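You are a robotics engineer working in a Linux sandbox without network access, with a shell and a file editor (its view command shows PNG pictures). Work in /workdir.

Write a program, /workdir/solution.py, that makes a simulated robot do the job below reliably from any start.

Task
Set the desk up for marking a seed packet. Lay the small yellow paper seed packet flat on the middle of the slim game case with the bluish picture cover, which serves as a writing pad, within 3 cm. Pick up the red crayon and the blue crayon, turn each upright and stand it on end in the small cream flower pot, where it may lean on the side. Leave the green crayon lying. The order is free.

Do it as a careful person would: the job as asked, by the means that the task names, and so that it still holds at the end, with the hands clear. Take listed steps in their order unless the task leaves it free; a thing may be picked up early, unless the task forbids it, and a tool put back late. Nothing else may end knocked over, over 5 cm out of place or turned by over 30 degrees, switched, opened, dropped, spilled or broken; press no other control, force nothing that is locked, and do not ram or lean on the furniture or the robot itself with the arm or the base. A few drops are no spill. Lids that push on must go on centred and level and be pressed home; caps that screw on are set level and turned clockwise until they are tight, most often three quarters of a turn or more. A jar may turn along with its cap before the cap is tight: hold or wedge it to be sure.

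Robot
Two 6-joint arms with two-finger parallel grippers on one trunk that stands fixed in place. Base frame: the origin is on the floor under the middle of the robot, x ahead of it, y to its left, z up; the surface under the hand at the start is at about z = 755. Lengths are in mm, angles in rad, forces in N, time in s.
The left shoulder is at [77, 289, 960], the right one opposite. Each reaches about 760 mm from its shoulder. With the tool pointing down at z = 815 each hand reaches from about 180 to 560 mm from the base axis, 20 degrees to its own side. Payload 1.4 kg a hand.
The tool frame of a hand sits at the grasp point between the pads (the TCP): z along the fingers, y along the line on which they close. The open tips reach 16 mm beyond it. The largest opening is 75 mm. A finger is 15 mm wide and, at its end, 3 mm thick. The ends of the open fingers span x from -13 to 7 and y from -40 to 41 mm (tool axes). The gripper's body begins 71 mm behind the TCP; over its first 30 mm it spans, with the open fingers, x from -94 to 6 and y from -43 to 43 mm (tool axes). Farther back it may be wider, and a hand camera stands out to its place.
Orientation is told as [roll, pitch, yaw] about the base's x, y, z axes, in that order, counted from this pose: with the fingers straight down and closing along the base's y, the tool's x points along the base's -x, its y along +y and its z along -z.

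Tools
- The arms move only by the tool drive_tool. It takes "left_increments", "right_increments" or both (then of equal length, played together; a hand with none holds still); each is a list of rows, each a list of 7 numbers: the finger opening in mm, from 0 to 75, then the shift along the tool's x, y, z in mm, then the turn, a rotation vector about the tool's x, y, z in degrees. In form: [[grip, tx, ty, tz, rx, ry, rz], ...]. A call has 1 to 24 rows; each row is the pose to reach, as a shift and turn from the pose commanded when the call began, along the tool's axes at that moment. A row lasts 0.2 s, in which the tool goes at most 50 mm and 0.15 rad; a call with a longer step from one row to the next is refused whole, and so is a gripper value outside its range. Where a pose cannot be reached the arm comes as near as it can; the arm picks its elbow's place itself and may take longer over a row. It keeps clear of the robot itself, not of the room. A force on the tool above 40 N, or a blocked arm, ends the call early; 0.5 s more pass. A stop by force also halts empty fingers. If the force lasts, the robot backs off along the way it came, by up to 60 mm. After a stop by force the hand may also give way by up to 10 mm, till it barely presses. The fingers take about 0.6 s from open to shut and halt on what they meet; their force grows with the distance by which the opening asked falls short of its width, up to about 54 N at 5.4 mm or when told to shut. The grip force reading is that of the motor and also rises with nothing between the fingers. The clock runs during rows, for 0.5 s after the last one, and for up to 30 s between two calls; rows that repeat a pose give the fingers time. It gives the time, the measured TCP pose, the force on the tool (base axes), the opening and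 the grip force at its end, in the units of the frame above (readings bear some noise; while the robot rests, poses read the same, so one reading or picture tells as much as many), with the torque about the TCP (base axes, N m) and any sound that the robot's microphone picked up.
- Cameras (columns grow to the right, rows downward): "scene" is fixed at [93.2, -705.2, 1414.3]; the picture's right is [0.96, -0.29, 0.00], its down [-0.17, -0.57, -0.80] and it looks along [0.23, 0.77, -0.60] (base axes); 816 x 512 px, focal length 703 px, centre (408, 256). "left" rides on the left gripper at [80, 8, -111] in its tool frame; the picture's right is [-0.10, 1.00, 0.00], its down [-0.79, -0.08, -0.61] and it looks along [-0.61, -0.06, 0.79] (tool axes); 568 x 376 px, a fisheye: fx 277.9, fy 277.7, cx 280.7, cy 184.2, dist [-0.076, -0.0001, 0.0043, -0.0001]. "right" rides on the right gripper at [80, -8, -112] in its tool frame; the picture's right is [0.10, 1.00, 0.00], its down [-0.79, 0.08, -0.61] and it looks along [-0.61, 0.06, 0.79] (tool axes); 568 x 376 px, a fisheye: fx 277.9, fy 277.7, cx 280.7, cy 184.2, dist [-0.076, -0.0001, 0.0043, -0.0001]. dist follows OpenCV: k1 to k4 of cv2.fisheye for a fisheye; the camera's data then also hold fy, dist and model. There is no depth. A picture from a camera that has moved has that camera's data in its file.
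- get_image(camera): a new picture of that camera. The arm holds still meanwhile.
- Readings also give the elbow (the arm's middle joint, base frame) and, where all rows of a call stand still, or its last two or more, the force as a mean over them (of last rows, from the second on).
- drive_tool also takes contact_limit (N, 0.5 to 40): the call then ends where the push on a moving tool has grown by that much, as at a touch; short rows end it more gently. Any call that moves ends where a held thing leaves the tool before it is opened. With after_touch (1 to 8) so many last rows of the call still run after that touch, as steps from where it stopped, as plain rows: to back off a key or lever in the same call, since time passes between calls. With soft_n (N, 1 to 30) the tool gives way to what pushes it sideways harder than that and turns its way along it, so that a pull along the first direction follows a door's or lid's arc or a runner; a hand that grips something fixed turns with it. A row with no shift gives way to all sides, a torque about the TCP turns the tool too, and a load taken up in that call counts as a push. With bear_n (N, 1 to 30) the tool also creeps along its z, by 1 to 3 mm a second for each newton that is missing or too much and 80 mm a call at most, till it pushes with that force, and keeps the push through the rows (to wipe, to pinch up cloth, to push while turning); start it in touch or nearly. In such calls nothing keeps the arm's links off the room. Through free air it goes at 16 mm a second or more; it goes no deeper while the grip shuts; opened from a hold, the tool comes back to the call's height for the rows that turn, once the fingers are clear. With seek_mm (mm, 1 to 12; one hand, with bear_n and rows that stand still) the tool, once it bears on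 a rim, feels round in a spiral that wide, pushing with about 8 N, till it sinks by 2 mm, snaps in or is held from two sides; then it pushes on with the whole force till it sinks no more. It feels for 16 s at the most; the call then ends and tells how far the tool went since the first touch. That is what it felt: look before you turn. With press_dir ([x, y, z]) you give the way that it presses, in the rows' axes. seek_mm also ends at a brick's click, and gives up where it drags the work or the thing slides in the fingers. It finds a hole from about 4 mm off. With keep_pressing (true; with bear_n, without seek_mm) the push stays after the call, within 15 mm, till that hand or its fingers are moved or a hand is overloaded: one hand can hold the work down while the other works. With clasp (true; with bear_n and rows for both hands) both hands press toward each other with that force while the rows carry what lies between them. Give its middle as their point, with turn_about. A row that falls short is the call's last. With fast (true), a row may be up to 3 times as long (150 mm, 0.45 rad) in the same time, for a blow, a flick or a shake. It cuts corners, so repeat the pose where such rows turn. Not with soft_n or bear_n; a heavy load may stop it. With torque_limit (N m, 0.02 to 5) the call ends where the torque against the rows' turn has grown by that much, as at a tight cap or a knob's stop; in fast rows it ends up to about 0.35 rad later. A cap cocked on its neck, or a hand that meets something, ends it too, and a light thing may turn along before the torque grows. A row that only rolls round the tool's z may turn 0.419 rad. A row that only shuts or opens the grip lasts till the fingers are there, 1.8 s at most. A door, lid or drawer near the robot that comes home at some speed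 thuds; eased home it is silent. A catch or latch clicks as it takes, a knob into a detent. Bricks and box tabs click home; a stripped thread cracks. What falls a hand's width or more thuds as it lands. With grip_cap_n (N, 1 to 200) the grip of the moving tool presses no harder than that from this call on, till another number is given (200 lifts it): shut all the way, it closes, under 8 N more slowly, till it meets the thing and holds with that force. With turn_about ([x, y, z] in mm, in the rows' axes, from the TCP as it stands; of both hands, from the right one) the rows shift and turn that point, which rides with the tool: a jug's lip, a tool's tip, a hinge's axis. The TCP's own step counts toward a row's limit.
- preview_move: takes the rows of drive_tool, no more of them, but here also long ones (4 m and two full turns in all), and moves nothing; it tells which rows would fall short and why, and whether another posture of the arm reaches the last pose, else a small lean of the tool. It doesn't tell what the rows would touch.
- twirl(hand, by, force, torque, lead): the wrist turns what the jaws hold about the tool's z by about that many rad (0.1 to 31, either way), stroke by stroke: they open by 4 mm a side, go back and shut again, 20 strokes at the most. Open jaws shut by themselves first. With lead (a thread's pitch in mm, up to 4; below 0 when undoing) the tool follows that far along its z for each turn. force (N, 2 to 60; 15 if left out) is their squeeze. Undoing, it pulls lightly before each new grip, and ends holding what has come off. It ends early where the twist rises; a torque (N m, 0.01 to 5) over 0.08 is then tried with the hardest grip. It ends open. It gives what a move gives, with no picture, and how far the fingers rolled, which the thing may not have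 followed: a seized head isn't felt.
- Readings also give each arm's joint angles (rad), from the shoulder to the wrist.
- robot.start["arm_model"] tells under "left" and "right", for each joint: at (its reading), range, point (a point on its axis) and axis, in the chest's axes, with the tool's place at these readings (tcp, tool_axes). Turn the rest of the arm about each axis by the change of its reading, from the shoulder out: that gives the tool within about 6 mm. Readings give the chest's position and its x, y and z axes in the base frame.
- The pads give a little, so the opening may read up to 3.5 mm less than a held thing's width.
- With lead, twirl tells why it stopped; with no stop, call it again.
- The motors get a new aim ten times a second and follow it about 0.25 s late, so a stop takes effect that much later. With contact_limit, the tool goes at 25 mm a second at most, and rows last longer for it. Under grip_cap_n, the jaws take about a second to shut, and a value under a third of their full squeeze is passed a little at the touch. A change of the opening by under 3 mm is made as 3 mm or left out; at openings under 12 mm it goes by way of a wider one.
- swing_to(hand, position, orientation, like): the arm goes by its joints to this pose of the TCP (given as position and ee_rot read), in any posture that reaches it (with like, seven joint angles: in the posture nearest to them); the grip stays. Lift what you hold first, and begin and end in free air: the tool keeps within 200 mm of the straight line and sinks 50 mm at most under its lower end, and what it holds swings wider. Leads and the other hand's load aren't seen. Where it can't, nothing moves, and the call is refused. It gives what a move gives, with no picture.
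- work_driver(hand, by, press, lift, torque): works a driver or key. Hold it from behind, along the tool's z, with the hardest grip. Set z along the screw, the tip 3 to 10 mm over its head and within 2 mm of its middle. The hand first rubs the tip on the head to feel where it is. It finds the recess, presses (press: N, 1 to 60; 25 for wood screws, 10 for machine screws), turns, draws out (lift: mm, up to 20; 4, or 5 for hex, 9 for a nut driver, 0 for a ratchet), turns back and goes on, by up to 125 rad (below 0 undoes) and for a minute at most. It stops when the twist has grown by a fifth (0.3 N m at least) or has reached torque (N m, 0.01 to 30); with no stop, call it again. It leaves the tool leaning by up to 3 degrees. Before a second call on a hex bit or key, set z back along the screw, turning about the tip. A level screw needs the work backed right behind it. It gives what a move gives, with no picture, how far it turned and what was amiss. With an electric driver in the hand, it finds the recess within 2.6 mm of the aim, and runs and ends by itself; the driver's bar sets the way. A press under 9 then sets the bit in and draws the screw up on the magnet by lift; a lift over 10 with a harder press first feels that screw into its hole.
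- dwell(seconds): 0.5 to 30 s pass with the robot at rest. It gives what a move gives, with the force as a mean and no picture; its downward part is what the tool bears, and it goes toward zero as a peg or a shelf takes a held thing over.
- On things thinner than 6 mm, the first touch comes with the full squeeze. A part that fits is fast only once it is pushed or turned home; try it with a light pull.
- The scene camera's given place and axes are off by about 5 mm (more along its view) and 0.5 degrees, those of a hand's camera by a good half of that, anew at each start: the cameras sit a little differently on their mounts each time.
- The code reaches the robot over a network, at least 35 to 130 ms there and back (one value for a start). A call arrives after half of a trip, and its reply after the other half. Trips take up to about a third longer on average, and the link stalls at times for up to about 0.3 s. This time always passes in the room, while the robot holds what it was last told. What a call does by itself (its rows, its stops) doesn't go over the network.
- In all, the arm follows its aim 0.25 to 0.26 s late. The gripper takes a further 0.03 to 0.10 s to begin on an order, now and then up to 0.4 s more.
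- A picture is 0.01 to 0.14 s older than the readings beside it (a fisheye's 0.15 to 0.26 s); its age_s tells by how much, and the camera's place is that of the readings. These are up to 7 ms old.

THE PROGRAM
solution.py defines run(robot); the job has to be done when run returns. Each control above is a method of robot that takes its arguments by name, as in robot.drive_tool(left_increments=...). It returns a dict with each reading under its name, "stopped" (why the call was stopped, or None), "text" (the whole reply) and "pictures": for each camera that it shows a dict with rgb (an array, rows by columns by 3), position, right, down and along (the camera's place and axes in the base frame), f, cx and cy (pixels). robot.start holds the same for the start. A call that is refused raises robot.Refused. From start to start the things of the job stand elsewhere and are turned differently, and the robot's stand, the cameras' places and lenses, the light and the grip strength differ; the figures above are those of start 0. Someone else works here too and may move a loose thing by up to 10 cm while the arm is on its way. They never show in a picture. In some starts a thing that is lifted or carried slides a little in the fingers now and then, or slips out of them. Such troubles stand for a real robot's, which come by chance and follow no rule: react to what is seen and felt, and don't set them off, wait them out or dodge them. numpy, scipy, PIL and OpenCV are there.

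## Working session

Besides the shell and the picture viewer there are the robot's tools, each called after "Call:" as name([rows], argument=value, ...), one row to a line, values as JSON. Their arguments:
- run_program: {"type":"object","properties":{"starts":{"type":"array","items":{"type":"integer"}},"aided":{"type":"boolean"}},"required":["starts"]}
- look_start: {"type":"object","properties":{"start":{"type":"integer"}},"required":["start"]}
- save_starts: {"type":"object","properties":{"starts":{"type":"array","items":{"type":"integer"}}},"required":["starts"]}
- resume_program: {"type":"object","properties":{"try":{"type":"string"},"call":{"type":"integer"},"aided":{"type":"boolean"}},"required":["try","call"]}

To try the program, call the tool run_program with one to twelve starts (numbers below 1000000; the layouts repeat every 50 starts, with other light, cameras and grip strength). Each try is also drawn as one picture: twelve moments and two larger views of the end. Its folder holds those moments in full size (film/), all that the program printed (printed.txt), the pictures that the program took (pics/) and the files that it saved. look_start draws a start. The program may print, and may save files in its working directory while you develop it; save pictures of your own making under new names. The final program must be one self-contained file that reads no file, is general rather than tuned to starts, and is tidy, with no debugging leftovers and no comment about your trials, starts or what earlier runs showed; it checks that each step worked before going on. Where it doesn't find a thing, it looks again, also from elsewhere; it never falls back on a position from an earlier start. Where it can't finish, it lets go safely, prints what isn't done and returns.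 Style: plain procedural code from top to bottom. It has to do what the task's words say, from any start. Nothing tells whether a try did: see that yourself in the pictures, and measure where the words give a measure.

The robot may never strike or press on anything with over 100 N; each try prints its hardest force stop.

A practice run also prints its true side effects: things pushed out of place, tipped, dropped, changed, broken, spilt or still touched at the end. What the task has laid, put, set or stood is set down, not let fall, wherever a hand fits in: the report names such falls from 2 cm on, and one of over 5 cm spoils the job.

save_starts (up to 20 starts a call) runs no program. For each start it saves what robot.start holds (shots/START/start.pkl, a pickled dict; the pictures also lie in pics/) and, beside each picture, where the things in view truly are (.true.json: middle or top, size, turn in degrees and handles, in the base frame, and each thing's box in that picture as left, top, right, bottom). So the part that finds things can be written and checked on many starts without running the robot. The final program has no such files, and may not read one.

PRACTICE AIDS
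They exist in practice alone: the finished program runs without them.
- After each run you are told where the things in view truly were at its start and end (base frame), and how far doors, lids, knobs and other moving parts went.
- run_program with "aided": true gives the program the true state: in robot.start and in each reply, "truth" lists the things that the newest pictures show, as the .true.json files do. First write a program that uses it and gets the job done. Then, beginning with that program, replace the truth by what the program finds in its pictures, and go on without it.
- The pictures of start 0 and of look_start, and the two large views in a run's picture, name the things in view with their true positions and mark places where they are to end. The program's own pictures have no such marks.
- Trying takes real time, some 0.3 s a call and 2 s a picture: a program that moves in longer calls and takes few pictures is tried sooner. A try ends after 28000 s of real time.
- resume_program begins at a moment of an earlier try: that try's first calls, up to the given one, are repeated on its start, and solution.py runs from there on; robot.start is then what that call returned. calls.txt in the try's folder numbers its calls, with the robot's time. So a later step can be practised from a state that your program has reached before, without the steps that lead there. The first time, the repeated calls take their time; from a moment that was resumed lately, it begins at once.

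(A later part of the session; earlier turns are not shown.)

```bash
cd /workdir; mkdir -p dev; cat > dev/summ.py <<'E'
import pickle,json,glob,numpy as np,cv2,os
def truth(i):
    T=[]
    for c in ('scene','left','right'):
        for t in json.load(open(f'/workdir/shots/{i}/pics/000_{c}.true.json'))['things']:
            k=(t['name'],tuple(t.get('centre',t.get('top',[]))))
            if k not in [u[0] for u in T]: T.append((k,t))
    return [t for k,t in T]
if __name__=='__main__':
  for i in sorted(int(x) for x in os.listdir('shots')):
    s=pickle.load(open(f'shots/{i}/start.pkl','rb'))
    print('==',i,s['left_position'],s['right_position'],s['chest position'],s['pictures']['scene']['position'])
    for t in truth(i):
        if t['name'] in('seed packet','game case','crayon','flower pot'): print('   ',t['name'],t['centre'],t['size'],t['yaw'],t['foot_top_z'])
    print('    others:',[(t['name'],t.get('centre',t.get('top'))) for t in truth(i) if t['name'] not in('seed packet','game case','crayon','flower pot') and 'print' not in t['name'][1:] or t['name']=='photo printer'])
E
python3 dev/summ.py
```

```text
== 0 [313.8, 110.1, 951.1] [377.9, -226.3, 950.3] [0.2, -0.0, 960.0] [  93.2 -705.2 1414.3]
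    seed packet [262.0, -109.0, 757.0] [70.0, 45.0, 5.0] 5.0 [755.0, 760.0]
    game case [601.0, -144.0, 762.0] [190.0, 135.0, 14.0] 7.0 [755.0, 769.0]
    crayon [377.0, -161.0, 759.0] [75.0, 9.0, 9.0] -171.0 [755.0, 764.0]
    crayon [268.0, 101.0, 759.0] [75.0, 9.0, 9.0] 65.0 [755.0, 764.0]
    flower pot [378.0, 60.0, 787.0] [84.0, 82.0, 64.0] -45.0 [755.0, 819.0]
    crayon [373.0, 180.0, 759.0] [75.0, 9.0, 9.0] 180.0 [755.0, 764.0]
    others: [('old pot', [378.0, 60.0, 759.0]), ('blank photo card', [350.0, -270.0, 755.0]), ('blank photo card', [350.0, -360.0, 755.0]), ('small sponge', [290.0, 370.0, 771.0]), ('photo printer', [645.0, -350.0, 787.0]), ('printer ribbon lid', [724.0, -350.0, 831.0]), ('used ribbon cartridge', [722.0, -350.0, 810.0]), ('expired card', [350.0, -610.0, 755.0])]
== 1 [309.7, 126.5, 950.8] [250.8, -107.4, 1019.7] [-0.1, 0.0, 959.9] [ 532.2 -737.6 1339.8]
    seed packet [317.0, -80.0, 757.0] [70.0, 45.0, 5.0] -102.0 [755.0, 760.0]
    game case [570.0, -130.0, 762.0] [190.0, 135.0, 14.0] 180.0 [755.0, 769.0]
    crayon [253.0, -23.0, 759.0] [75.0, 9.0, 9.0] 94.0 [755.0, 764.0]
    crayon [406.0, 133.0, 759.0] [75.0, 9.0, 9.0] 31.0 [755.0, 764.0]
    crayon [373.0, 180.0, 759.0] [75.0, 9.0, 9.0] 180.0 [755.0, 764.0]
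    flower pot [614.0, -5.0, 787.0] [84.0, 82.0, 64.0] 180.0 [755.0, 819.0]
    others: [('old pot', [614.0, -5.0, 759.0]), ('small sponge', [290.0, 370.0, 771.0]), ('blank photo card', [350.0, -270.0, 755.0]), ('blank photo card', [350.0, -360.0, 755.0])]
== 2 [305.0, 132.6, 985.2] [310.3, -119.4, 975.0] [0.0, 0.2, 959.9] [ 494.4  677.8 1319.1]
    seed packet [290.0, -131.0, 757.0] [70.0, 45.0, 5.0] -48.0 [755.0, 760.0]
    game case [466.0, -65.0, 762.0] [190.0, 135.0, 14.0] 91.0 [755.0, 769.0]
    crayon [203.0, 56.0, 759.0] [75.0, 9.0, 9.0] -77.0 [755.0, 764.0]
    crayon [270.0, 49.0, 759.0] [75.0, 9.0, 9.0] -42.0 [755.0, 764.0]
    crayon [273.0, 230.0, 759.0] [75.0, 9.0, 9.0] 180.0 [755.0, 764.0]
    flower pot [536.0, 156.0, 787.0] [84.0, 82.0, 64.0] 146.0 [755.0, 819.0]
    others: [('old pot', [536.0, 156.0, 759.0]), ('blank photo card', [250.0, -220.0, 755.0]), ('blank photo card', [250.0, -310.0, 755.0]), ('photo printer', [545.0, -300.0, 787.0]), ('small sponge', [190.0, 420.0, 771.0]), ('printer ribbon lid', [624.0, -300.0, 831.0]), ('used ribbon cartridge', [622.0, -300.0, 810.0])]
== 3 [312.1, 121.6, 977.7] [354.0, -173.7, 950.7] [-0.1, -0.1, 960.1] [ 422.6 1022.4 1572.1]
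    seed packet [277.0, -36.0, 757.0] [70.0, 45.0, 5.0] 33.0 [755.0, 760.0]
    game case [709.0, -86.0, 762.0] [190.0, 135.0, 14.0] 74.0 [755.0, 769.0]
    crayon [365.0, -123.0, 759.0] [75.0, 9.0, 9.0] 144.0 [755.0, 764.0]
    crayon [407.0, 30.0, 759.0] [75.0, 9.0, 9.0] 5.0 [755.0, 764.0]
    crayon [373.0, 180.0, 759.0] [75.0, 9.0, 9.0] 180.0 [755.0, 764.0]
    flower pot [526.0, 34.0, 787.0] [84.0, 82.0, 64.0] 13.0 [755.0, 819.0]
    others: [('old pot', [526.0, 34.0, 759.0]), ('blank photo card', [350.0, -270.0, 755.0]), ('blank photo card', [350.0, -360.0, 755.0]), ('small sponge', [290.0, 370.0, 771.0]), ('photo printer', [645.0, -350.0, 787.0]), ('printer ribbon lid', [724.0, -350.0, 831.0]), ('used ribbon cartridge', [722.0, -350.0, 810.0])]
== 4 [322.9, 78.7, 951.6] [342.0, -193.8, 949.9] [-0.2, 0.0, 960.0] [ 314.2 1089.6 2021.6]
    seed packet [243.0, -173.0, 757.0] [70.0, 45.0, 5.0] -68.0 [755.0, 760.0]
    game case [525.0, -66.0, 762.0] [190.0, 135.0, 14.0] 110.0 [755.0, 769.0]
    crayon [251.0, -35.0, 759.0] [75.0, 9.0, 9.0] 95.0 [755.0, 764.0]
    crayon [340.0, 11.0, 759.0] [75.0, 9.0, 9.0] -90.0 [755.0, 764.0]
    crayon [273.0, 180.0, 759.0] [75.0, 9.0, 9.0] 180.0 [755.0, 764.0]
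    flower pot [513.0, 118.0, 787.0] [84.0, 82.0, 64.0] -178.0 [755.0, 819.0]
    others: [('old pot', [513.0, 118.0, 759.0]), ('blank photo card', [250.0, -270.0, 755.0]), ('blank photo card', [250.0, -360.0, 755.0]), ('photo printer', [545.0, -350.0, 787.0]), ('printer ribbon lid', [624.0, -350.0, 831.0]), ('used ribbon cartridge', [622.0, -350.0, 810.0]), ('small sponge', [190.0, 370.0, 771.0])]
== 5 [307.8, 121.1, 950.5] [265.7, -456.9, 1013.0] [-0.0, 0.2, 960.0] [ 498.6  359.7 1605. ]
    seed packet [420.0, -209.0, 757.0] [70.0, 45.0, 5.0] -2.0 [755.0, 760.0]
    game case [562.0, -22.0, 762.0] [190.0, 135.0, 14.0] 83.0 [755.0, 769.0]
    crayon [412.0, -64.0, 759.0] [75.0, 9.0, 9.0] -78.0 [755.0, 764.0]
    crayon [303.0, 127.0, 759.0] [75.0, 9.0, 9.0] 74.0 [755.0, 764.0]
    crayon [322.0, 230.0, 759.0] [75.0, 9.0, 9.0] -180.0 [755.0, 764.0]
    flower pot [450.0, 220.0, 787.0] [84.0, 82.0, 64.0] 175.0 [755.0, 819.0]
    others: [('old pot', [450.0, 220.0, 759.0]), ('expired card', [300.0, -560.0, 755.0]), ('blank photo card', [300.0, -310.0, 755.0]), ('expired card', [300.0, -650.0, 755.0]), ('blank photo card', [300.0, -220.0, 755.0]), ('small sponge', [240.0, 420.0, 771.0]), ('expired card', [300.0, -740.0, 755.0]), ('shredder switch', [580.0, -728.0, 1002.0]), ('shredder', [630.0, -660.0, 875.0])]
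== 6 [359.3, 163.0, 951.0] [312.4, -114.5, 951.1] [0.2, 0.1, 960.1] [ 123.4  966.1 1587.2]
    seed packet [240.0, -135.0, 757.0] [70.0, 45.0, 5.0] -44.0 [755.0, 760.0]
    game case [550.0, 10.0, 762.0] [190.0, 135.0, 14.0] -168.0 [755.0, 769.0]
    crayon [324.0, 65.0, 759.0] [75.0, 9.0, 9.0] -23.0 [755.0, 764.0]
    crayon [199.0, 84.0, 759.0] [75.0, 9.0, 9.0] -128.0 [755.0, 764.0]
    flower pot [380.0, 144.0, 787.0] [84.0, 82.0, 64.0] 98.0 [755.0, 819.0]
    crayon [273.0, 230.0, 759.0] [75.0, 9.0, 9.0] 180.0 [755.0, 764.0]
    others: [('old pot', [380.0, 144.0, 759.0]), ('blank photo card', [250.0, -220.0, 755.0]), ('blank photo card', [250.0, -310.0, 755.0]), ('small sponge', [190.0, 420.0, 771.0]), ('photo printer', [545.0, -300.0, 787.0]), ('printer ribbon lid', [624.0, -300.0, 831.0]), ('used ribbon cartridge', [622.0, -300.0, 810.0])]
== 7 [280.5, 276.6, 1006.2] [273.2, -16.3, 974.9] [-0.1, 0.0, 960.0] [ 623.4 -325.4 1621.7]
    seed packet [373.0, 95.0, 757.0] [70.0, 45.0, 5.0] 102.0 [755.0, 760.0]
    game case [628.0, 48.0, 762.0] [190.0, 135.0, 14.0] -178.0 [755.0, 769.0]
    crayon [294.0, 60.0, 759.0] [75.0, 9.0, 9.0] 98.0 [755.0, 764.0]
    crayon [225.0, 237.0, 759.0] [75.0, 9.0, 9.0] -149.0 [755.0, 764.0]
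    crayon [322.0, 280.0, 759.0] [75.0, 9.0, 9.0] -180.0 [755.0, 764.0]
    flower pot [377.0, 204.0, 787.0] [84.0, 82.0, 64.0] -167.0 [755.0, 819.0]
    others: [('old pot', [377.0, 204.0, 759.0]), ('blank photo card', [300.0, -170.0, 755.0]), ('small sponge', [240.0, 470.0, 771.0]), ('blank photo card', [300.0, -260.0, 755.0])]
== 8 [269.1, -41.0, 953.0] [281.9, -277.3, 992.2] [-0.0, 0.2, 960.0] [ 928.5  318.5 1831.1]
    seed packet [231.0, -284.0, 757.0] [70.0, 45.0, 5.0] 93.0 [755.0, 760.0]
    game case [404.0, -384.0, 762.0] [190.0, 135.0, 14.0] -46.0 [755.0, 769.0]
    crayon [263.0, -11.0, 759.0] [75.0, 9.0, 9.0] -123.0 [755.0, 764.0]
    crayon [334.0, 55.0, 759.0] [75.0, 9.0, 9.0] -143.0 [755.0, 764.0]
    crayon [391.0, 5.0, 759.0] [75.0, 9.0, 9.0] 135.0 [755.0, 764.0]
    flower pot [381.0, -162.0, 787.0] [84.0, 82.0, 64.0] 92.0 [755.0, 819.0]
    others: [('old pot', [381.0, -162.0, 759.0]), ('small sponge', [467.0, 198.0, 771.0]), ('printer ribbon lid', [264.0, -618.0, 831.0]), ('photo printer', [209.0, -562.0, 787.0]), ('used ribbon cartridge', [263.0, -617.0, 810.0])]
== 9 [357.6, 291.2, 950.5] [268.7, -35.6, 991.0] [0.2, -0.2, 960.2] [ 636.5 -371.1 1528.1]
    seed packet [233.0, 31.0, 757.0] [70.0, 45.0, 5.0] -23.0 [755.0, 760.0]
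    game case [523.0, 5.0, 762.0] [190.0, 135.0, 14.0] 176.0 [755.0, 769.0]
    crayon [372.0, 95.0, 759.0] [75.0, 9.0, 9.0] 106.0 [755.0, 764.0]
    crayon [376.0, 210.0, 759.0] [75.0, 9.0, 9.0] -169.0 [755.0, 764.0]
    crayon [322.0, 280.0, 759.0] [75.0, 9.0, 9.0] -180.0 [755.0, 764.0]
    flower pot [504.0, 254.0, 787.0] [84.0, 82.0, 64.0] 95.0 [755.0, 819.0]
    others: [('old pot', [504.0, 254.0, 759.0]), ('small sponge', [240.0, 470.0, 771.0]), ('blank photo card', [300.0, -170.0, 755.0]), ('blank photo card', [300.0, -260.0, 755.0])]
== 10 [284.4, 174.8, 1020.7] [321.7, -90.1, 950.5] [-0.0, -0.2, 959.9] [ 190.3 -717.5 1325.4]
    seed packet [411.0, -210.0, 757.0] [70.0, 45.0, 5.0] -74.0 [755.0, 760.0]
    game case [561.0, -54.0, 762.0] [190.0, 135.0, 14.0] 168.0 [755.0, 769.0]
    crayon [349.0, 72.0, 759.0] [75.0, 9.0, 9.0] -2.0 [755.0, 764.0]
    crayon [297.0, 136.0, 759.0] [75.0, 9.0, 9.0] 24.0 [755.0, 764.0]
    crayon [322.0, 230.0, 759.0] [75.0, 9.0, 9.0] -180.0 [755.0, 764.0]
    flower pot [564.0, 150.0, 787.0] [84.0, 82.0, 64.0] -145.0 [755.0, 819.0]
    others: [('old pot', [564.0, 150.0, 759.0]), ('blank photo card', [300.0, -220.0, 755.0]), ('blank photo card', [300.0, -310.0, 755.0]), ('small sponge', [240.0, 420.0, 771.0]), ('photo printer', [595.0, -300.0, 787.0]), ('printer ribbon lid', [674.0, -300.0, 831.0]), ('used ribbon cartridge', [672.0, -300.0, 810.0])]
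== 11 [294.4, 158.8, 999.1] [351.0, -178.6, 950.6] [-0.1, -0.1, 960.1] [ 466.1  634.2 1431.9]
    seed packet [412.0, -85.0, 757.0] [70.0, 45.0, 5.0] 166.0 [755.0, 760.0]
    game case [586.0, -122.0, 762.0] [190.0, 135.0, 14.0] -3.0 [755.0, 769.0]
    crayon [340.0, 15.0, 759.0] [75.0, 9.0, 9.0] -121.0 [755.0, 764.0]
    crayon [343.0, 107.0, 759.0] [75.0, 9.0, 9.0] 10.0 [755.0, 764.0]
    crayon [373.0, 180.0, 759.0] [75.0, 9.0, 9.0] 180.0 [755.0, 764.0]
    flower pot [498.0, 138.0, 787.0] [84.0, 82.0, 64.0] 133.0 [755.0, 819.0]
    others: [('old pot', [498.0, 138.0, 759.0]), ('blank photo card', [350.0, -270.0, 755.0]), ('blank photo card', [350.0, -360.0, 755.0]), ('small sponge', [290.0, 370.0, 771.0]), ('photo printer', [645.0, -350.0, 787.0]), ('printer ribbon lid', [724.0, -350.0, 831.0]), ('used ribbon cartridge', [722.0, -350.0, 810.0])]
== 12 [326.8, 75.0, 950.8] [327.0, -220.4, 950.9] [0.0, 0.2, 960.1] [  119.6 -1670.1  2306.3]
    seed packet [314.0, -150.0, 757.0] [70.0, 45.0, 5.0] 138.0 [755.0, 760.0]
    game case [725.0, -176.0, 762.0] [190.0, 135.0, 14.0] -94.0 [755.0, 769.0]
    crayon [408.0, -211.0, 759.0] [75.0, 9.0, 9.0] -101.0 [755.0, 764.0]
    crayon [311.0, 131.0, 759.0] [75.0, 9.0, 9.0] -3.0 [755.0, 764.0]
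    crayon [423.0, 130.0, 759.0] [75.0, 9.0, 9.0] 180.0 [755.0, 764.0]
    flower pot [442.0, -71.0, 787.0] [84.0, 82.0, 64.0] 10.0 [755.0, 819.0]
    others: [('blank photo card', [400.0, -320.0, 755.0]), ('blank photo card', [400.0, -410.0, 755.0]), ('small sponge', [340.0, 320.0, 771.0])]
== 13 [302.9, 254.8, 971.3] [295.9, -409.2, 993.4] [-0.1, 0.1, 960.0] [ 566.4 -599.7 1555.5]
    seed packet [365.0, 0.0, 757.0] [70.0, 45.0, 5.0] 26.0 [755.0, 760.0]
    game case [537.0, -10.0, 762.0] [190.0, 135.0, 14.0] -7.0 [755.0, 769.0]
    crayon [310.0, 113.0, 759.0] [75.0, 9.0, 9.0] -60.0 [755.0, 764.0]
    crayon [355.0, 225.0, 759.0] [75.0, 9.0, 9.0] 147.0 [755.0, 764.0]
    crayon [322.0, 280.0, 759.0] [75.0, 9.0, 9.0] -180.0 [755.0, 764.0]
    flower pot [570.0, 212.0, 787.0] [84.0, 82.0, 64.0] -27.0 [755.0, 819.0]
    others: [('old pot', [570.0, 212.0, 759.0]), ('expired card', [300.0, -510.0, 755.0]), ('blank photo card', [300.0, -260.0, 755.0]), ('small sponge', [240.0, 470.0, 771.0]), ('expired card', [300.0, -600.0, 755.0]), ('blank photo card', [300.0, -170.0, 755.0]), ('expired card', [300.0, -690.0, 755.0]), ('shredder switch', [580.0, -678.0, 1002.0]), ('shredder', [630.0, -610.0, 875.0])]
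== 14 [308.6, 126.9, 992.5] [338.8, -200.5, 950.3] [-0.0, 0.1, 960.1] [ 670.9  577.3 1349.2]
    seed packet [285.0, -200.0, 757.0] [70.0, 45.0, 5.0] 81.0 [755.0, 760.0]
    game case [565.0, -129.0, 762.0] [190.0, 135.0, 14.0] 92.0 [755.0, 769.0]
    crayon [350.0, -32.0, 759.0] [75.0, 9.0, 9.0] 10.0 [755.0, 764.0]
    crayon [386.0, 42.0, 759.0] [75.0, 9.0, 9.0] -83.0 [755.0, 764.0]
    crayon [323.0, 180.0, 759.0] [75.0, 9.0, 9.0] 180.0 [755.0, 764.0]
    flower pot [517.0, 113.0, 787.0] [84.0, 82.0, 64.0] -62.0 [755.0, 819.0]
    others: [('old pot', [517.0, 113.0, 759.0]), ('blank photo card', [300.0, -270.0, 755.0]), ('blank photo card', [300.0, -360.0, 755.0]), ('small sponge', [240.0, 370.0, 771.0]), ('photo printer', [595.0, -350.0, 787.0]), ('printer ribbon lid', [674.0, -350.0, 831.0]), ('used ribbon cartridge', [672.0, -350.0, 810.0])]
== 15 [308.8, 126.2, 950.7] [251.5, -476.4, 1005.5] [-0.0, -0.0, 959.9] [ 502.9 -757.9 1526.4]
    seed packet [469.0, -159.0, 757.0] [70.0, 45.0, 5.0] -159.0 [755.0, 760.0]
    game case [596.0, -66.0, 762.0] [190.0, 135.0, 14.0] 91.0 [755.0, 769.0]
    crayon [368.0, -35.0, 759.0] [75.0, 9.0, 9.0] 176.0 [755.0, 764.0]
    crayon [223.0, 20.0, 759.0] [75.0, 9.0, 9.0] -62.0 [755.0, 764.0]
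    crayon [322.0, 180.0, 759.0] [75.0, 9.0, 9.0] -180.0 [755.0, 764.0]
    flower pot [529.0, 91.0, 787.0] [84.0, 82.0, 64.0] 177.0 [755.0, 819.0]
    others: [('old pot', [529.0, 91.0, 759.0]), ('blank photo card', [300.0, -360.0, 755.0]), ('expired card', [300.0, -610.0, 755.0]), ('small sponge', [240.0, 370.0, 771.0]), ('blank photo card', [300.0, -270.0, 755.0]), ('expired card', [300.0, -700.0, 755.0]), ('expired card', [300.0, -790.0, 755.0]), ('shredder switch', [580.0, -778.0, 1002.0])]
== 16 [346.0, 185.3, 951.1] [313.1, -107.4, 950.2] [0.1, -0.1, 960.0] [ 315.4 -548.7 1553.4]
    seed packet [262.0, -44.0, 757.0] [70.0, 45.0, 5.0] -116.0 [755.0, 760.0]
    game case [531.0, -90.0, 762.0] [190.0, 135.0, 14.0] 171.0 [755.0, 769.0]
    crayon [356.0, -70.0, 759.0] [75.0, 9.0, 9.0] -147.0 [755.0, 764.0]
    crayon [258.0, 92.0, 759.0] [75.0, 9.0, 9.0] 102.0 [755.0, 764.0]
    crayon [323.0, 230.0, 759.0] [75.0, 9.0, 9.0] 180.0 [755.0, 764.0]
    flower pot [510.0, 95.0, 787.0] [84.0, 82.0, 64.0] -33.0 [755.0, 819.0]
    others: [('old pot', [510.0, 95.0, 759.0]), ('blank photo card', [300.0, -220.0, 755.0]), ('blank photo card', [300.0, -310.0, 755.0]), ('small sponge', [240.0, 420.0, 771.0]), ('photo printer', [595.0, -300.0, 787.0]), ('printer ribbon lid', [674.0, -300.0, 831.0]), ('used ribbon cartridge', [672.0, -300.0, 810.0])]
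== 17 [313.6, 115.3, 994.2] [341.9, -191.2, 950.1] [0.0, 0.0, 960.1] [ 432.1  668.  1426.1]
    seed packet [412.0, -186.0, 757.0] [70.0, 45.0, 5.0] 142.0 [755.0, 760.0]
    game case [628.0, -100.0, 762.0] [190.0, 135.0, 14.0] -102.0 [755.0, 769.0]
    crayon [293.0, -37.0, 759.0] [75.0, 9.0, 9.0] 137.0 [755.0, 764.0]
    crayon [252.0, 94.0, 759.0] [75.0, 9.0, 9.0] -99.0 [755.0, 764.0]
    crayon [373.0, 180.0, 759.0] [75.0, 9.0, 9.0] 180.0 [755.0, 764.0]
    flower pot [467.0, 127.0, 787.0] [84.0, 82.0, 64.0] -95.0 [755.0, 819.0]
    others: [('old pot', [467.0, 127.0, 759.0]), ('blank photo card', [350.0, -270.0, 755.0]), ('blank photo card', [350.0, -360.0, 755.0]), ('small sponge', [290.0, 370.0, 771.0]), ('photo printer', [645.0, -350.0, 787.0]), ('printer ribbon lid', [724.0, -350.0, 831.0]), ('used ribbon cartridge', [722.0, -350.0, 810.0])]
== 18 [266.1, 60.0, 994.3] [323.3, -224.6, 995.4] [0.1, 0.1, 960.0] [ 644.3  415.3 1590.7]
    seed packet [297.0, -175.0, 757.0] [70.0, 45.0, 5.0] -37.0 [755.0, 760.0]
    game case [588.0, -121.0, 762.0] [190.0, 135.0, 14.0] -155.0 [755.0, 769.0]
    crayon [266.0, -71.0, 759.0] [75.0, 9.0, 9.0] 96.0 [755.0, 764.0]
    crayon [318.0, 7.0, 759.0] [75.0, 9.0, 9.0] -43.0 [755.0, 764.0]
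    crayon [373.0, 180.0, 759.0] [75.0, 9.0, 9.0] 180.0 [755.0, 764.0]
    flower pot [584.0, 96.0, 787.0] [84.0, 82.0, 64.0] 153.0 [755.0, 819.0]
    others: [('old pot', [584.0, 96.0, 759.0]), ('blank photo card', [350.0, -270.0, 755.0]), ('blank photo card', [350.0, -360.0, 755.0]), ('small sponge', [290.0, 370.0, 771.0]), ('photo printer', [645.0, -350.0, 787.0])]
== 19 [330.6, 216.9, 950.3] [315.8, -105.7, 951.1] [0.2, -0.1, 959.9] [ 164.5  611.5 1554.9]
    seed packet [224.0, -45.0, 757.0] [70.0, 45.0, 5.0] -164.0 [755.0, 760.0]
    game case [564.0, 32.0, 762.0] [190.0, 135.0, 14.0] -44.0 [755.0, 769.0]
    crayon [359.0, -19.0, 759.0] [75.0, 9.0, 9.0] 92.0 [755.0, 764.0]
    crayon [250.0, 70.0, 759.0] [75.0, 9.0, 9.0] -161.0 [755.0, 764.0]
    flower pot [294.0, 160.0, 787.0] [84.0, 82.0, 64.0] -180.0 [755.0, 819.0]
    crayon [273.0, 230.0, 759.0] [75.0, 9.0, 9.0] 180.0 [755.0, 764.0]
    others: [('old pot', [294.0, 160.0, 759.0]), ('blank photo card', [250.0, -220.0, 755.0]), ('blank photo card', [250.0, -310.0, 755.0]), ('small sponge', [190.0, 420.0, 771.0]), ('photo printer', [545.0, -300.0, 787.0]), ('printer ribbon lid', [624.0, -300.0, 831.0]), ('used ribbon cartridge', [622.0, -300.0, 810.0])]
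== 20 [346.5, 274.4, 1014.0] [268.2, -39.9, 951.0] [-0.1, 0.0, 960.1] [ 534.8 -456.3 1488.9]
    seed packet [316.0, 71.0, 757.0] [70.0, 45.0, 5.0] -172.0 [755.0, 760.0]
    game case [516.0, -14.0, 762.0] [190.0, 135.0, 14.0] -78.0 [755.0, 769.0]
    crayon [390.0, 58.0, 759.0] [75.0, 9.0, 9.0] -98.0 [755.0, 764.0]
    crayon [418.0, 177.0, 759.0] [75.0, 9.0, 9.0] -56.0 [755.0, 764.0]
    crayon [372.0, 280.0, 759.0] [75.0, 9.0, 9.0] -180.0 [755.0, 764.0]
    flower pot [611.0, 178.0, 787.0] [84.0, 82.0, 64.0] -52.0 [755.0, 819.0]
    others: [('blank photo card', [350.0, -170.0, 755.0]), ('blank photo card', [350.0, -260.0, 755.0]), ('small sponge', [290.0, 470.0, 771.0])]
== 21 [263.2, 75.5, 1010.5] [333.1, -209.1, 979.1] [0.2, -0.1, 960.1] [ 739.8  612.6 1355.2]
    seed packet [344.0, -120.0, 757.0] [70.0, 45.0, 5.0] -15.0 [755.0, 760.0]
    game case [647.0, -111.0, 762.0] [190.0, 135.0, 14.0] -166.0 [755.0, 769.0]
    crayon [412.0, -2.0, 759.0] [75.0, 9.0, 9.0] 92.0 [755.0, 764.0]
    crayon [346.0, -24.0, 759.0] [75.0, 9.0, 9.0] 168.0 [755.0, 764.0]
    crayon [423.0, 130.0, 759.0] [75.0, 9.0, 9.0] 180.0 [755.0, 764.0]
    flower pot [567.0, 96.0, 787.0] [84.0, 82.0, 64.0] 138.0 [755.0, 819.0]
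    others: [('old pot', [567.0, 96.0, 759.0]), ('blank photo card', [400.0, -320.0, 755.0]), ('blank photo card', [400.0, -410.0, 755.0]), ('small sponge', [340.0, 320.0, 771.0])]
== 22 [282.7, 178.1, 1000.6] [324.9, -80.0, 950.9] [0.1, 0.0, 960.0] [ 182.4  952.8 1702.5]
    seed packet [288.0, -58.0, 757.0] [70.0, 45.0, 5.0] 155.0 [755.0, 760.0]
    game case [616.0, -29.0, 762.0] [190.0, 135.0, 14.0] 177.0 [755.0, 769.0]
    crayon [343.0, 28.0, 759.0] [75.0, 9.0, 9.0] -144.0 [755.0, 764.0]
    crayon [248.0, 54.0, 759.0] [75.0, 9.0, 9.0] -64.0 [755.0, 764.0]
    crayon [322.0, 230.0, 759.0] [75.0, 9.0, 9.0] -180.0 [755.0, 764.0]
    flower pot [489.0, 161.0, 787.0] [84.0, 82.0, 64.0] -6.0 [755.0, 819.0]
    others: [('old pot', [489.0, 161.0, 759.0]), ('blank photo card', [300.0, -220.0, 755.0]), ('blank photo card', [300.0, -310.0, 755.0]), ('small sponge', [240.0, 420.0, 771.0]), ('photo printer', [595.0, -300.0, 787.0]), ('printer ribbon lid', [674.0, -300.0, 831.0]), ('used ribbon cartridge', [672.0, -300.0, 810.0])]
== 23 [310.3, 118.9, 978.2] [321.8, -89.2, 950.4] [0.0, -0.2, 959.9] [ 637.4 -510.8 1494.5]
    seed packet [313.0, -80.0, 757.0] [70.0, 45.0, 5.0] -64.0 [755.0, 760.0]
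    game case [581.0, -79.0, 762.0] [190.0, 135.0, 14.0] 92.0 [755.0, 769.0]
    crayon [390.0, -83.0, 759.0] [75.0, 9.0, 9.0] 101.0 [755.0, 764.0]
    crayon [365.0, 279.0, 759.0] [75.0, 9.0, 9.0] -136.0 [755.0, 764.0]
    crayon [372.0, 230.0, 759.0] [75.0, 9.0, 9.0] -180.0 [755.0, 764.0]
    flower pot [568.0, 95.0, 787.0] [84.0, 82.0, 64.0] 25.0 [755.0, 819.0]
    others: [('blank photo card', [350.0, -220.0, 755.0]), ('blank photo card', [350.0, -310.0, 755.0]), ('small sponge', [290.0, 420.0, 771.0])]
== 24 [299.0, 148.3, 1006.1] [312.6, -112.6, 950.8] [0.2, -0.1, 960.0] [  83.4  628.6 1471.1]
    seed packet [360.0, -121.0, 757.0] [70.0, 45.0, 5.0] -58.0 [755.0, 760.0]
    game case [607.0, -49.0, 762.0] [190.0, 135.0, 14.0] 69.0 [755.0, 769.0]
    crayon [358.0, 75.0, 759.0] [75.0, 9.0, 9.0] -70.0 [755.0, 764.0]
    crayon [252.0, 152.0, 759.0] [75.0, 9.0, 9.0] -61.0 [755.0, 764.0]
    crayon [323.0, 230.0, 759.0] [75.0, 9.0, 9.0] 180.0 [755.0, 764.0]
    flower pot [486.0, 133.0, 787.0] [84.0, 82.0, 64.0] -73.0 [755.0, 819.0]
    others: [('old pot', [486.0, 133.0, 759.0]), ('blank photo card', [300.0, -220.0, 755.0]), ('blank photo card', [300.0, -310.0, 755.0]), ('small sponge', [240.0, 420.0, 771.0]), ('photo printer', [595.0, -300.0, 787.0]), ('printer ribbon lid', [674.0, -300.0, 831.0]), ('used ribbon cartridge', [672.0, -300.0, 810.0])]
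== 25 [309.8, 120.8, 974.0] [310.4, -119.8, 951.3] [0.0, -0.0, 959.9] [ 172.8  585.1 1516.9]
    seed packet [321.0, -127.0, 757.0] [70.0, 45.0, 5.0] -155.0 [755.0, 760.0]
    game case [625.0, -123.0, 762.0] [190.0, 135.0, 14.0] -87.0 [755.0, 769.0]
    crayon [344.0, -2.0, 759.0] [75.0, 9.0, 9.0] -108.0 [755.0, 764.0]
    crayon [259.0, 20.0, 759.0] [75.0, 9.0, 9.0] 56.0 [755.0, 764.0]
    crayon [372.0, 180.0, 759.0] [75.0, 9.0, 9.0] -180.0 [755.0, 764.0]
    flower pot [500.0, 142.0, 787.0] [84.0, 82.0, 64.0] 108.0 [755.0, 819.0]
    others: [('old pot', [500.0, 142.0, 759.0]), ('blank photo card', [350.0, -270.0, 755.0]), ('blank photo card', [350.0, -360.0, 755.0]), ('small sponge', [290.0, 370.0, 771.0])]
== 26 [351.4, 181.7, 951.1] [267.0, -70.5, 998.2] [0.0, 0.1, 960.1] [ 599.1 -588.4 1411.9]
    seed packet [380.0, -86.0, 757.0] [70.0, 45.0, 5.0] -80.0 [755.0, 760.0]
    game case [553.0, -59.0, 762.0] [190.0, 135.0, 14.0] 179.0 [755.0, 769.0]
    crayon [253.0, -78.0, 759.0] [75.0, 9.0, 9.0] 125.0 [755.0, 764.0]
    crayon [321.0, 182.0, 759.0] [75.0, 9.0, 9.0] 171.0 [755.0, 764.0]
    crayon [322.0, 230.0, 759.0] [75.0, 9.0, 9.0] -180.0 [755.0, 764.0]
    flower pot [462.0, 192.0, 787.0] [84.0, 82.0, 64.0] 7.0 [755.0, 819.0]
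    others: [('old pot', [462.0, 192.0, 759.0]), ('blank photo card', [300.0, -220.0, 755.0]), ('small sponge', [240.0, 420.0, 771.0]), ('blank photo card', [300.0, -310.0, 755.0])]
== 27 [354.3, 311.4, 950.1] [321.2, -88.2, 950.8] [-0.0, 0.2, 960.0] [  446.8 -1036.7  2068.6]
    seed packet [380.0, -14.0, 757.0] [70.0, 45.0, 5.0] -19.0 [755.0, 760.0]
    game case [575.0, -19.0, 762.0] [190.0, 135.0, 14.0] 169.0 [755.0, 769.0]
    crayon [255.0, 100.0, 759.0] [75.0, 9.0, 9.0] 49.0 [755.0, 764.0]
    crayon [313.0, 232.0, 759.0] [75.0, 9.0, 9.0] -41.0 [755.0, 764.0]
    crayon [323.0, 280.0, 759.0] [75.0, 9.0, 9.0] 180.0 [755.0, 764.0]
    flower pot [469.0, 160.0, 787.0] [84.0, 82.0, 64.0] 178.0 [755.0, 819.0]
    others: [('old pot', [469.0, 160.0, 759.0]), ('blank photo card', [300.0, -170.0, 755.0]), ('blank photo card', [300.0, -260.0, 755.0]), ('small sponge', [240.0, 470.0, 771.0]), ('photo printer', [595.0, -250.0, 787.0]), ('printer ribbon lid', [674.0, -250.0, 831.0]), ('used ribbon cartridge', [672.0, -250.0, 810.0])]
== 28 [371.8, 224.0, 950.3] [315.5, -110.3, 950.2] [-0.1, 0.0, 960.1] [ 296.   647.6 1501.7]
    seed packet [234.0, -71.0, 757.0] [70.0, 45.0, 5.0] -135.0 [755.0, 760.0]
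    game case [444.0, -59.0, 762.0] [190.0, 135.0, 14.0] 174.0 [755.0, 769.0]
    crayon [316.0, 52.0, 759.0] [75.0, 9.0, 9.0] 92.0 [755.0, 764.0]
    crayon [225.0, 219.0, 759.0] [75.0, 9.0, 9.0] 82.0 [755.0, 764.0]
    crayon [322.0, 230.0, 759.0] [75.0, 9.0, 9.0] -180.0 [755.0, 764.0]
    flower pot [497.0, 134.0, 787.0] [84.0, 82.0, 64.0] 111.0 [755.0, 819.0]
    others: [('old pot', [497.0, 134.0, 759.0]), ('blank photo card', [300.0, -220.0, 755.0]), ('blank photo card', [300.0, -310.0, 755.0]), ('small sponge', [240.0, 420.0, 771.0]), ('photo printer', [595.0, -300.0, 787.0]), ('printer ribbon lid', [674.0, -300.0, 831.0]), ('used ribbon cartridge', [672.0, -300.0, 810.0])]
== 29 [255.3, 92.8, 1015.6] [331.5, -214.0, 950.4] [0.0, 0.1, 960.1] [ 708.3  675.6 1354.3]
    seed packet [261.0, -187.0, 757.0] [70.0, 45.0, 5.0] 103.0 [755.0, 760.0]
    game case [633.0, -151.0, 762.0] [190.0, 135.0, 14.0] -2.0 [755.0, 769.0]
    crayon [272.0, -47.0, 759.0] [75.0, 9.0, 9.0] 134.0 [755.0, 764.0]
    crayon [495.0, 145.0, 759.0] [75.0, 9.0, 9.0] 98.0 [755.0, 764.0]
    flower pot [376.0, 48.0, 787.0] [84.0, 82.0, 64.0] 19.0 [755.0, 819.0]
    crayon [373.0, 180.0, 759.0] [75.0, 9.0, 9.0] 180.0 [755.0, 764.0]
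    others: [('old pot', [376.0, 48.0, 759.0]), ('blank photo card', [350.0, -270.0, 755.0]), ('blank photo card', [350.0, -360.0, 755.0]), ('small sponge', [290.0, 370.0, 771.0]), ('photo printer', [645.0, -350.0, 787.0]), ('printer ribbon lid', [724.0, -350.0, 831.0]), ('used ribbon cartridge', [722.0, -350.0, 810.0]), ('expired card', [350.0, -610.0, 755.0])]
== 30 [334.3, 209.5, 949.8] [314.7, -109.1, 950.8] [-0.1, 0.0, 960.1] [ 708.1  298.4 1586.5]
    seed packet [333.0, -101.0, 757.0] [70.0, 45.0, 5.0] -151.0 [755.0, 760.0]
    game case [519.0, 12.0, 762.0] [190.0, 135.0, 14.0] -73.0 [755.0, 769.0]
    crayon [248.0, 64.0, 759.0] [75.0, 9.0, 9.0] -58.0 [755.0, 764.0]
    crayon [376.0, 124.0, 759.0] [75.0, 9.0, 9.0] 104.0 [755.0, 764.0]
    crayon [323.0, 280.0, 759.0] [75.0, 9.0, 9.0] 180.0 [755.0, 764.0]
    flower pot [550.0, 193.0, 787.0] [84.0, 82.0, 64.0] -147.0 [755.0, 819.0]
    others: [('old pot', [550.0, 193.0, 759.0]), ('blank photo card', [300.0, -170.0, 755.0]), ('blank photo card', [300.0, -260.0, 755.0]), ('small sponge', [240.0, 470.0, 771.0]), ('photo printer', [595.0, -250.0, 787.0]), ('printer ribbon lid', [674.0, -250.0, 831.0]), ('used ribbon cartridge', [672.0, -250.0, 810.0]), ('expired card', [300.0, -510.0, 755.0])]
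== 31 [360.0, 158.9, 950.4] [335.8, -206.5, 950.7] [0.2, 0.1, 960.0] [ 240.6  705.6 1363.7]
    seed packet [401.0, -167.0, 757.0] [70.0, 45.0, 5.0] 112.0 [755.0, 760.0]
    game case [647.0, -98.0, 762.0] [190.0, 135.0, 14.0] -156.0 [755.0, 769.0]
    crayon [333.0, -33.0, 759.0] [75.0, 9.0, 9.0] -61.0 [755.0, 764.0]
    crayon [294.0, 107.0, 759.0] [75.0, 9.0, 9.0] 90.0 [755.0, 764.0]
    crayon [323.0, 180.0, 759.0] [75.0, 9.0, 9.0] 180.0 [755.0, 764.0]
    flower pot [432.0, 6.0, 787.0] [84.0, 82.0, 64.0] 89.0 [755.0, 819.0]
    others: [('old pot', [432.0, 6.0, 759.0]), ('blank photo card', [300.0, -270.0, 755.0]), ('blank photo card', [300.0, -360.0, 755.0]), ('small sponge', [240.0, 370.0, 771.0]), ('photo printer', [595.0, -350.0, 787.0]), ('printer ribbon lid', [674.0, -350.0, 831.0]), ('used ribbon cartridge', [672.0, -350.0, 810.0]), ('expired card', [300.0, -610.0, 755.0])]
== 32 [297.2, 259.7, 1020.2] [272.5, -18.3, 950.0] [-0.1, -0.0, 960.1] [  51.8  730.8 1362.9]
    seed packet [250.0, 10.0, 757.0] [70.0, 45.0, 5.0] 108.0 [755.0, 760.0]
    game case [497.0, -79.0, 762.0] [190.0, 135.0, 14.0] 167.0 [755.0, 769.0]
    crayon [234.0, 136.0, 759.0] [75.0, 9.0, 9.0] -163.0 [755.0, 764.0]
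    crayon [265.0, 185.0, 759.0] [75.0, 9.0, 9.0] 174.0 [755.0, 764.0]
    crayon [322.0, 230.0, 759.0] [75.0, 9.0, 9.0] -180.0 [755.0, 764.0]
    flower pot [445.0, 226.0, 787.0] [84.0, 82.0, 64.0] 48.0 [755.0, 819.0]
    others: [('old pot', [445.0, 226.0, 759.0]), ('blank photo card', [300.0, -220.0, 755.0]), ('small sponge', [240.0, 420.0, 771.0]), ('blank photo card', [300.0, -310.0, 755.0])]
== 33 [344.2, 238.9, 975.6] [315.8, -104.3, 978.2] [0.1, 0.0, 960.0] [  260.5 -1047.5  1502.1]
    seed packet [380.0, -132.0, 757.0] [70.0, 45.0, 5.0] 20.0 [755.0, 760.0]
    game case [588.0, 0.0, 762.0] [190.0, 135.0, 14.0] -23.0 [755.0, 769.0]
    crayon [211.0, 160.0, 759.0] [75.0, 9.0, 9.0] -5.0 [755.0, 764.0]
    crayon [187.0, 51.0, 759.0] [75.0, 9.0, 9.0] -121.0 [755.0, 764.0]
    flower pot [457.0, 214.0, 787.0] [84.0, 82.0, 64.0] -159.0 [755.0, 819.0]
    crayon [273.0, 230.0, 759.0] [75.0, 9.0, 9.0] 180.0 [755.0, 764.0]
    others: [('old pot', [457.0, 214.0, 759.0]), ('blank photo card', [250.0, -220.0, 755.0]), ('blank photo card', [250.0, -310.0, 755.0]), ('small sponge', [190.0, 420.0, 771.0]), ('photo printer', [545.0, -300.0, 787.0]), ('printer ribbon lid', [624.0, -300.0, 831.0]), ('used ribbon cartridge', [622.0, -300.0, 810.0])]
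== 34 [355.9, 173.5, 950.3] [262.8, -70.0, 978.5] [-0.0, 0.0, 960.0] [ 305.9  730.3 1474. ]
    seed packet [219.0, -22.0, 757.0] [70.0, 45.0, 5.0] -76.0 [755.0, 760.0]
    game case [644.0, -22.0, 762.0] [190.0, 135.0, 14.0] 14.0 [755.0, 769.0]
    crayon [234.0, 124.0, 759.0] [75.0, 9.0, 9.0] 177.0 [755.0, 764.0]
    crayon [350.0, -2.0, 759.0] [75.0, 9.0, 9.0] -170.0 [755.0, 764.0]
    flower pot [428.0, 99.0, 787.0] [84.0, 82.0, 64.0] -103.0 [755.0, 819.0]
    crayon [322.0, 230.0, 759.0] [75.0, 9.0, 9.0] -180.0 [755.0, 764.0]
    others: [('old pot', [428.0, 99.0, 759.0]), ('blank photo card', [300.0, -220.0, 755.0]), ('blank photo card', [300.0, -310.0, 755.0]), ('small sponge', [240.0, 420.0, 771.0])]
```

```bash
cd /workdir; cat > dev/mont.py <<'E'
import pickle,sys,numpy as np,cv2
def mont(ims,cols):
    h=max(i.shape[0] for i in ims);w=max(i.shape[1] for i in ims)
    rows=(len(ims)+cols-1)//cols
    o=np.zeros((rows*h,cols*w,3),np.uint8)
    for k,i in enumerate(ims): o[k//cols*h:k//cols*h+i.shape[0],k%cols*w:k%cols*w+i.shape[1]]=i
    return o
if __name__=='__main__':
    cam=sys.argv[1];ids=eval(sys.argv[2]);sc=float(sys.argv[3]);cols=int(sys.argv[4])
    ims=[]
    for i in ids:
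        s=pickle.load(open(f'shots/{i}/start.pkl','rb'))
        for c in cam.split(','):
            im=cv2.resize(s['pictures'][c]['rgb'][:,:,::-1],None,fx=sc,fy=sc,interpolation=cv2.INTER_AREA)
            cv2.putText(im,f'{i}{c[0]}',(5,20),0,.7,(0,255,255),2);ims.append(im)
    cv2.imwrite(sys.argv[5],mont(ims,cols))
E
python3 dev/mont.py scene "range(1,13)" 0.75 3 /tmp/a.png; python3 dev/mont.py left,right "range(0,6)" 1 3 /tmp/b.png
```

```text
(no output)
```

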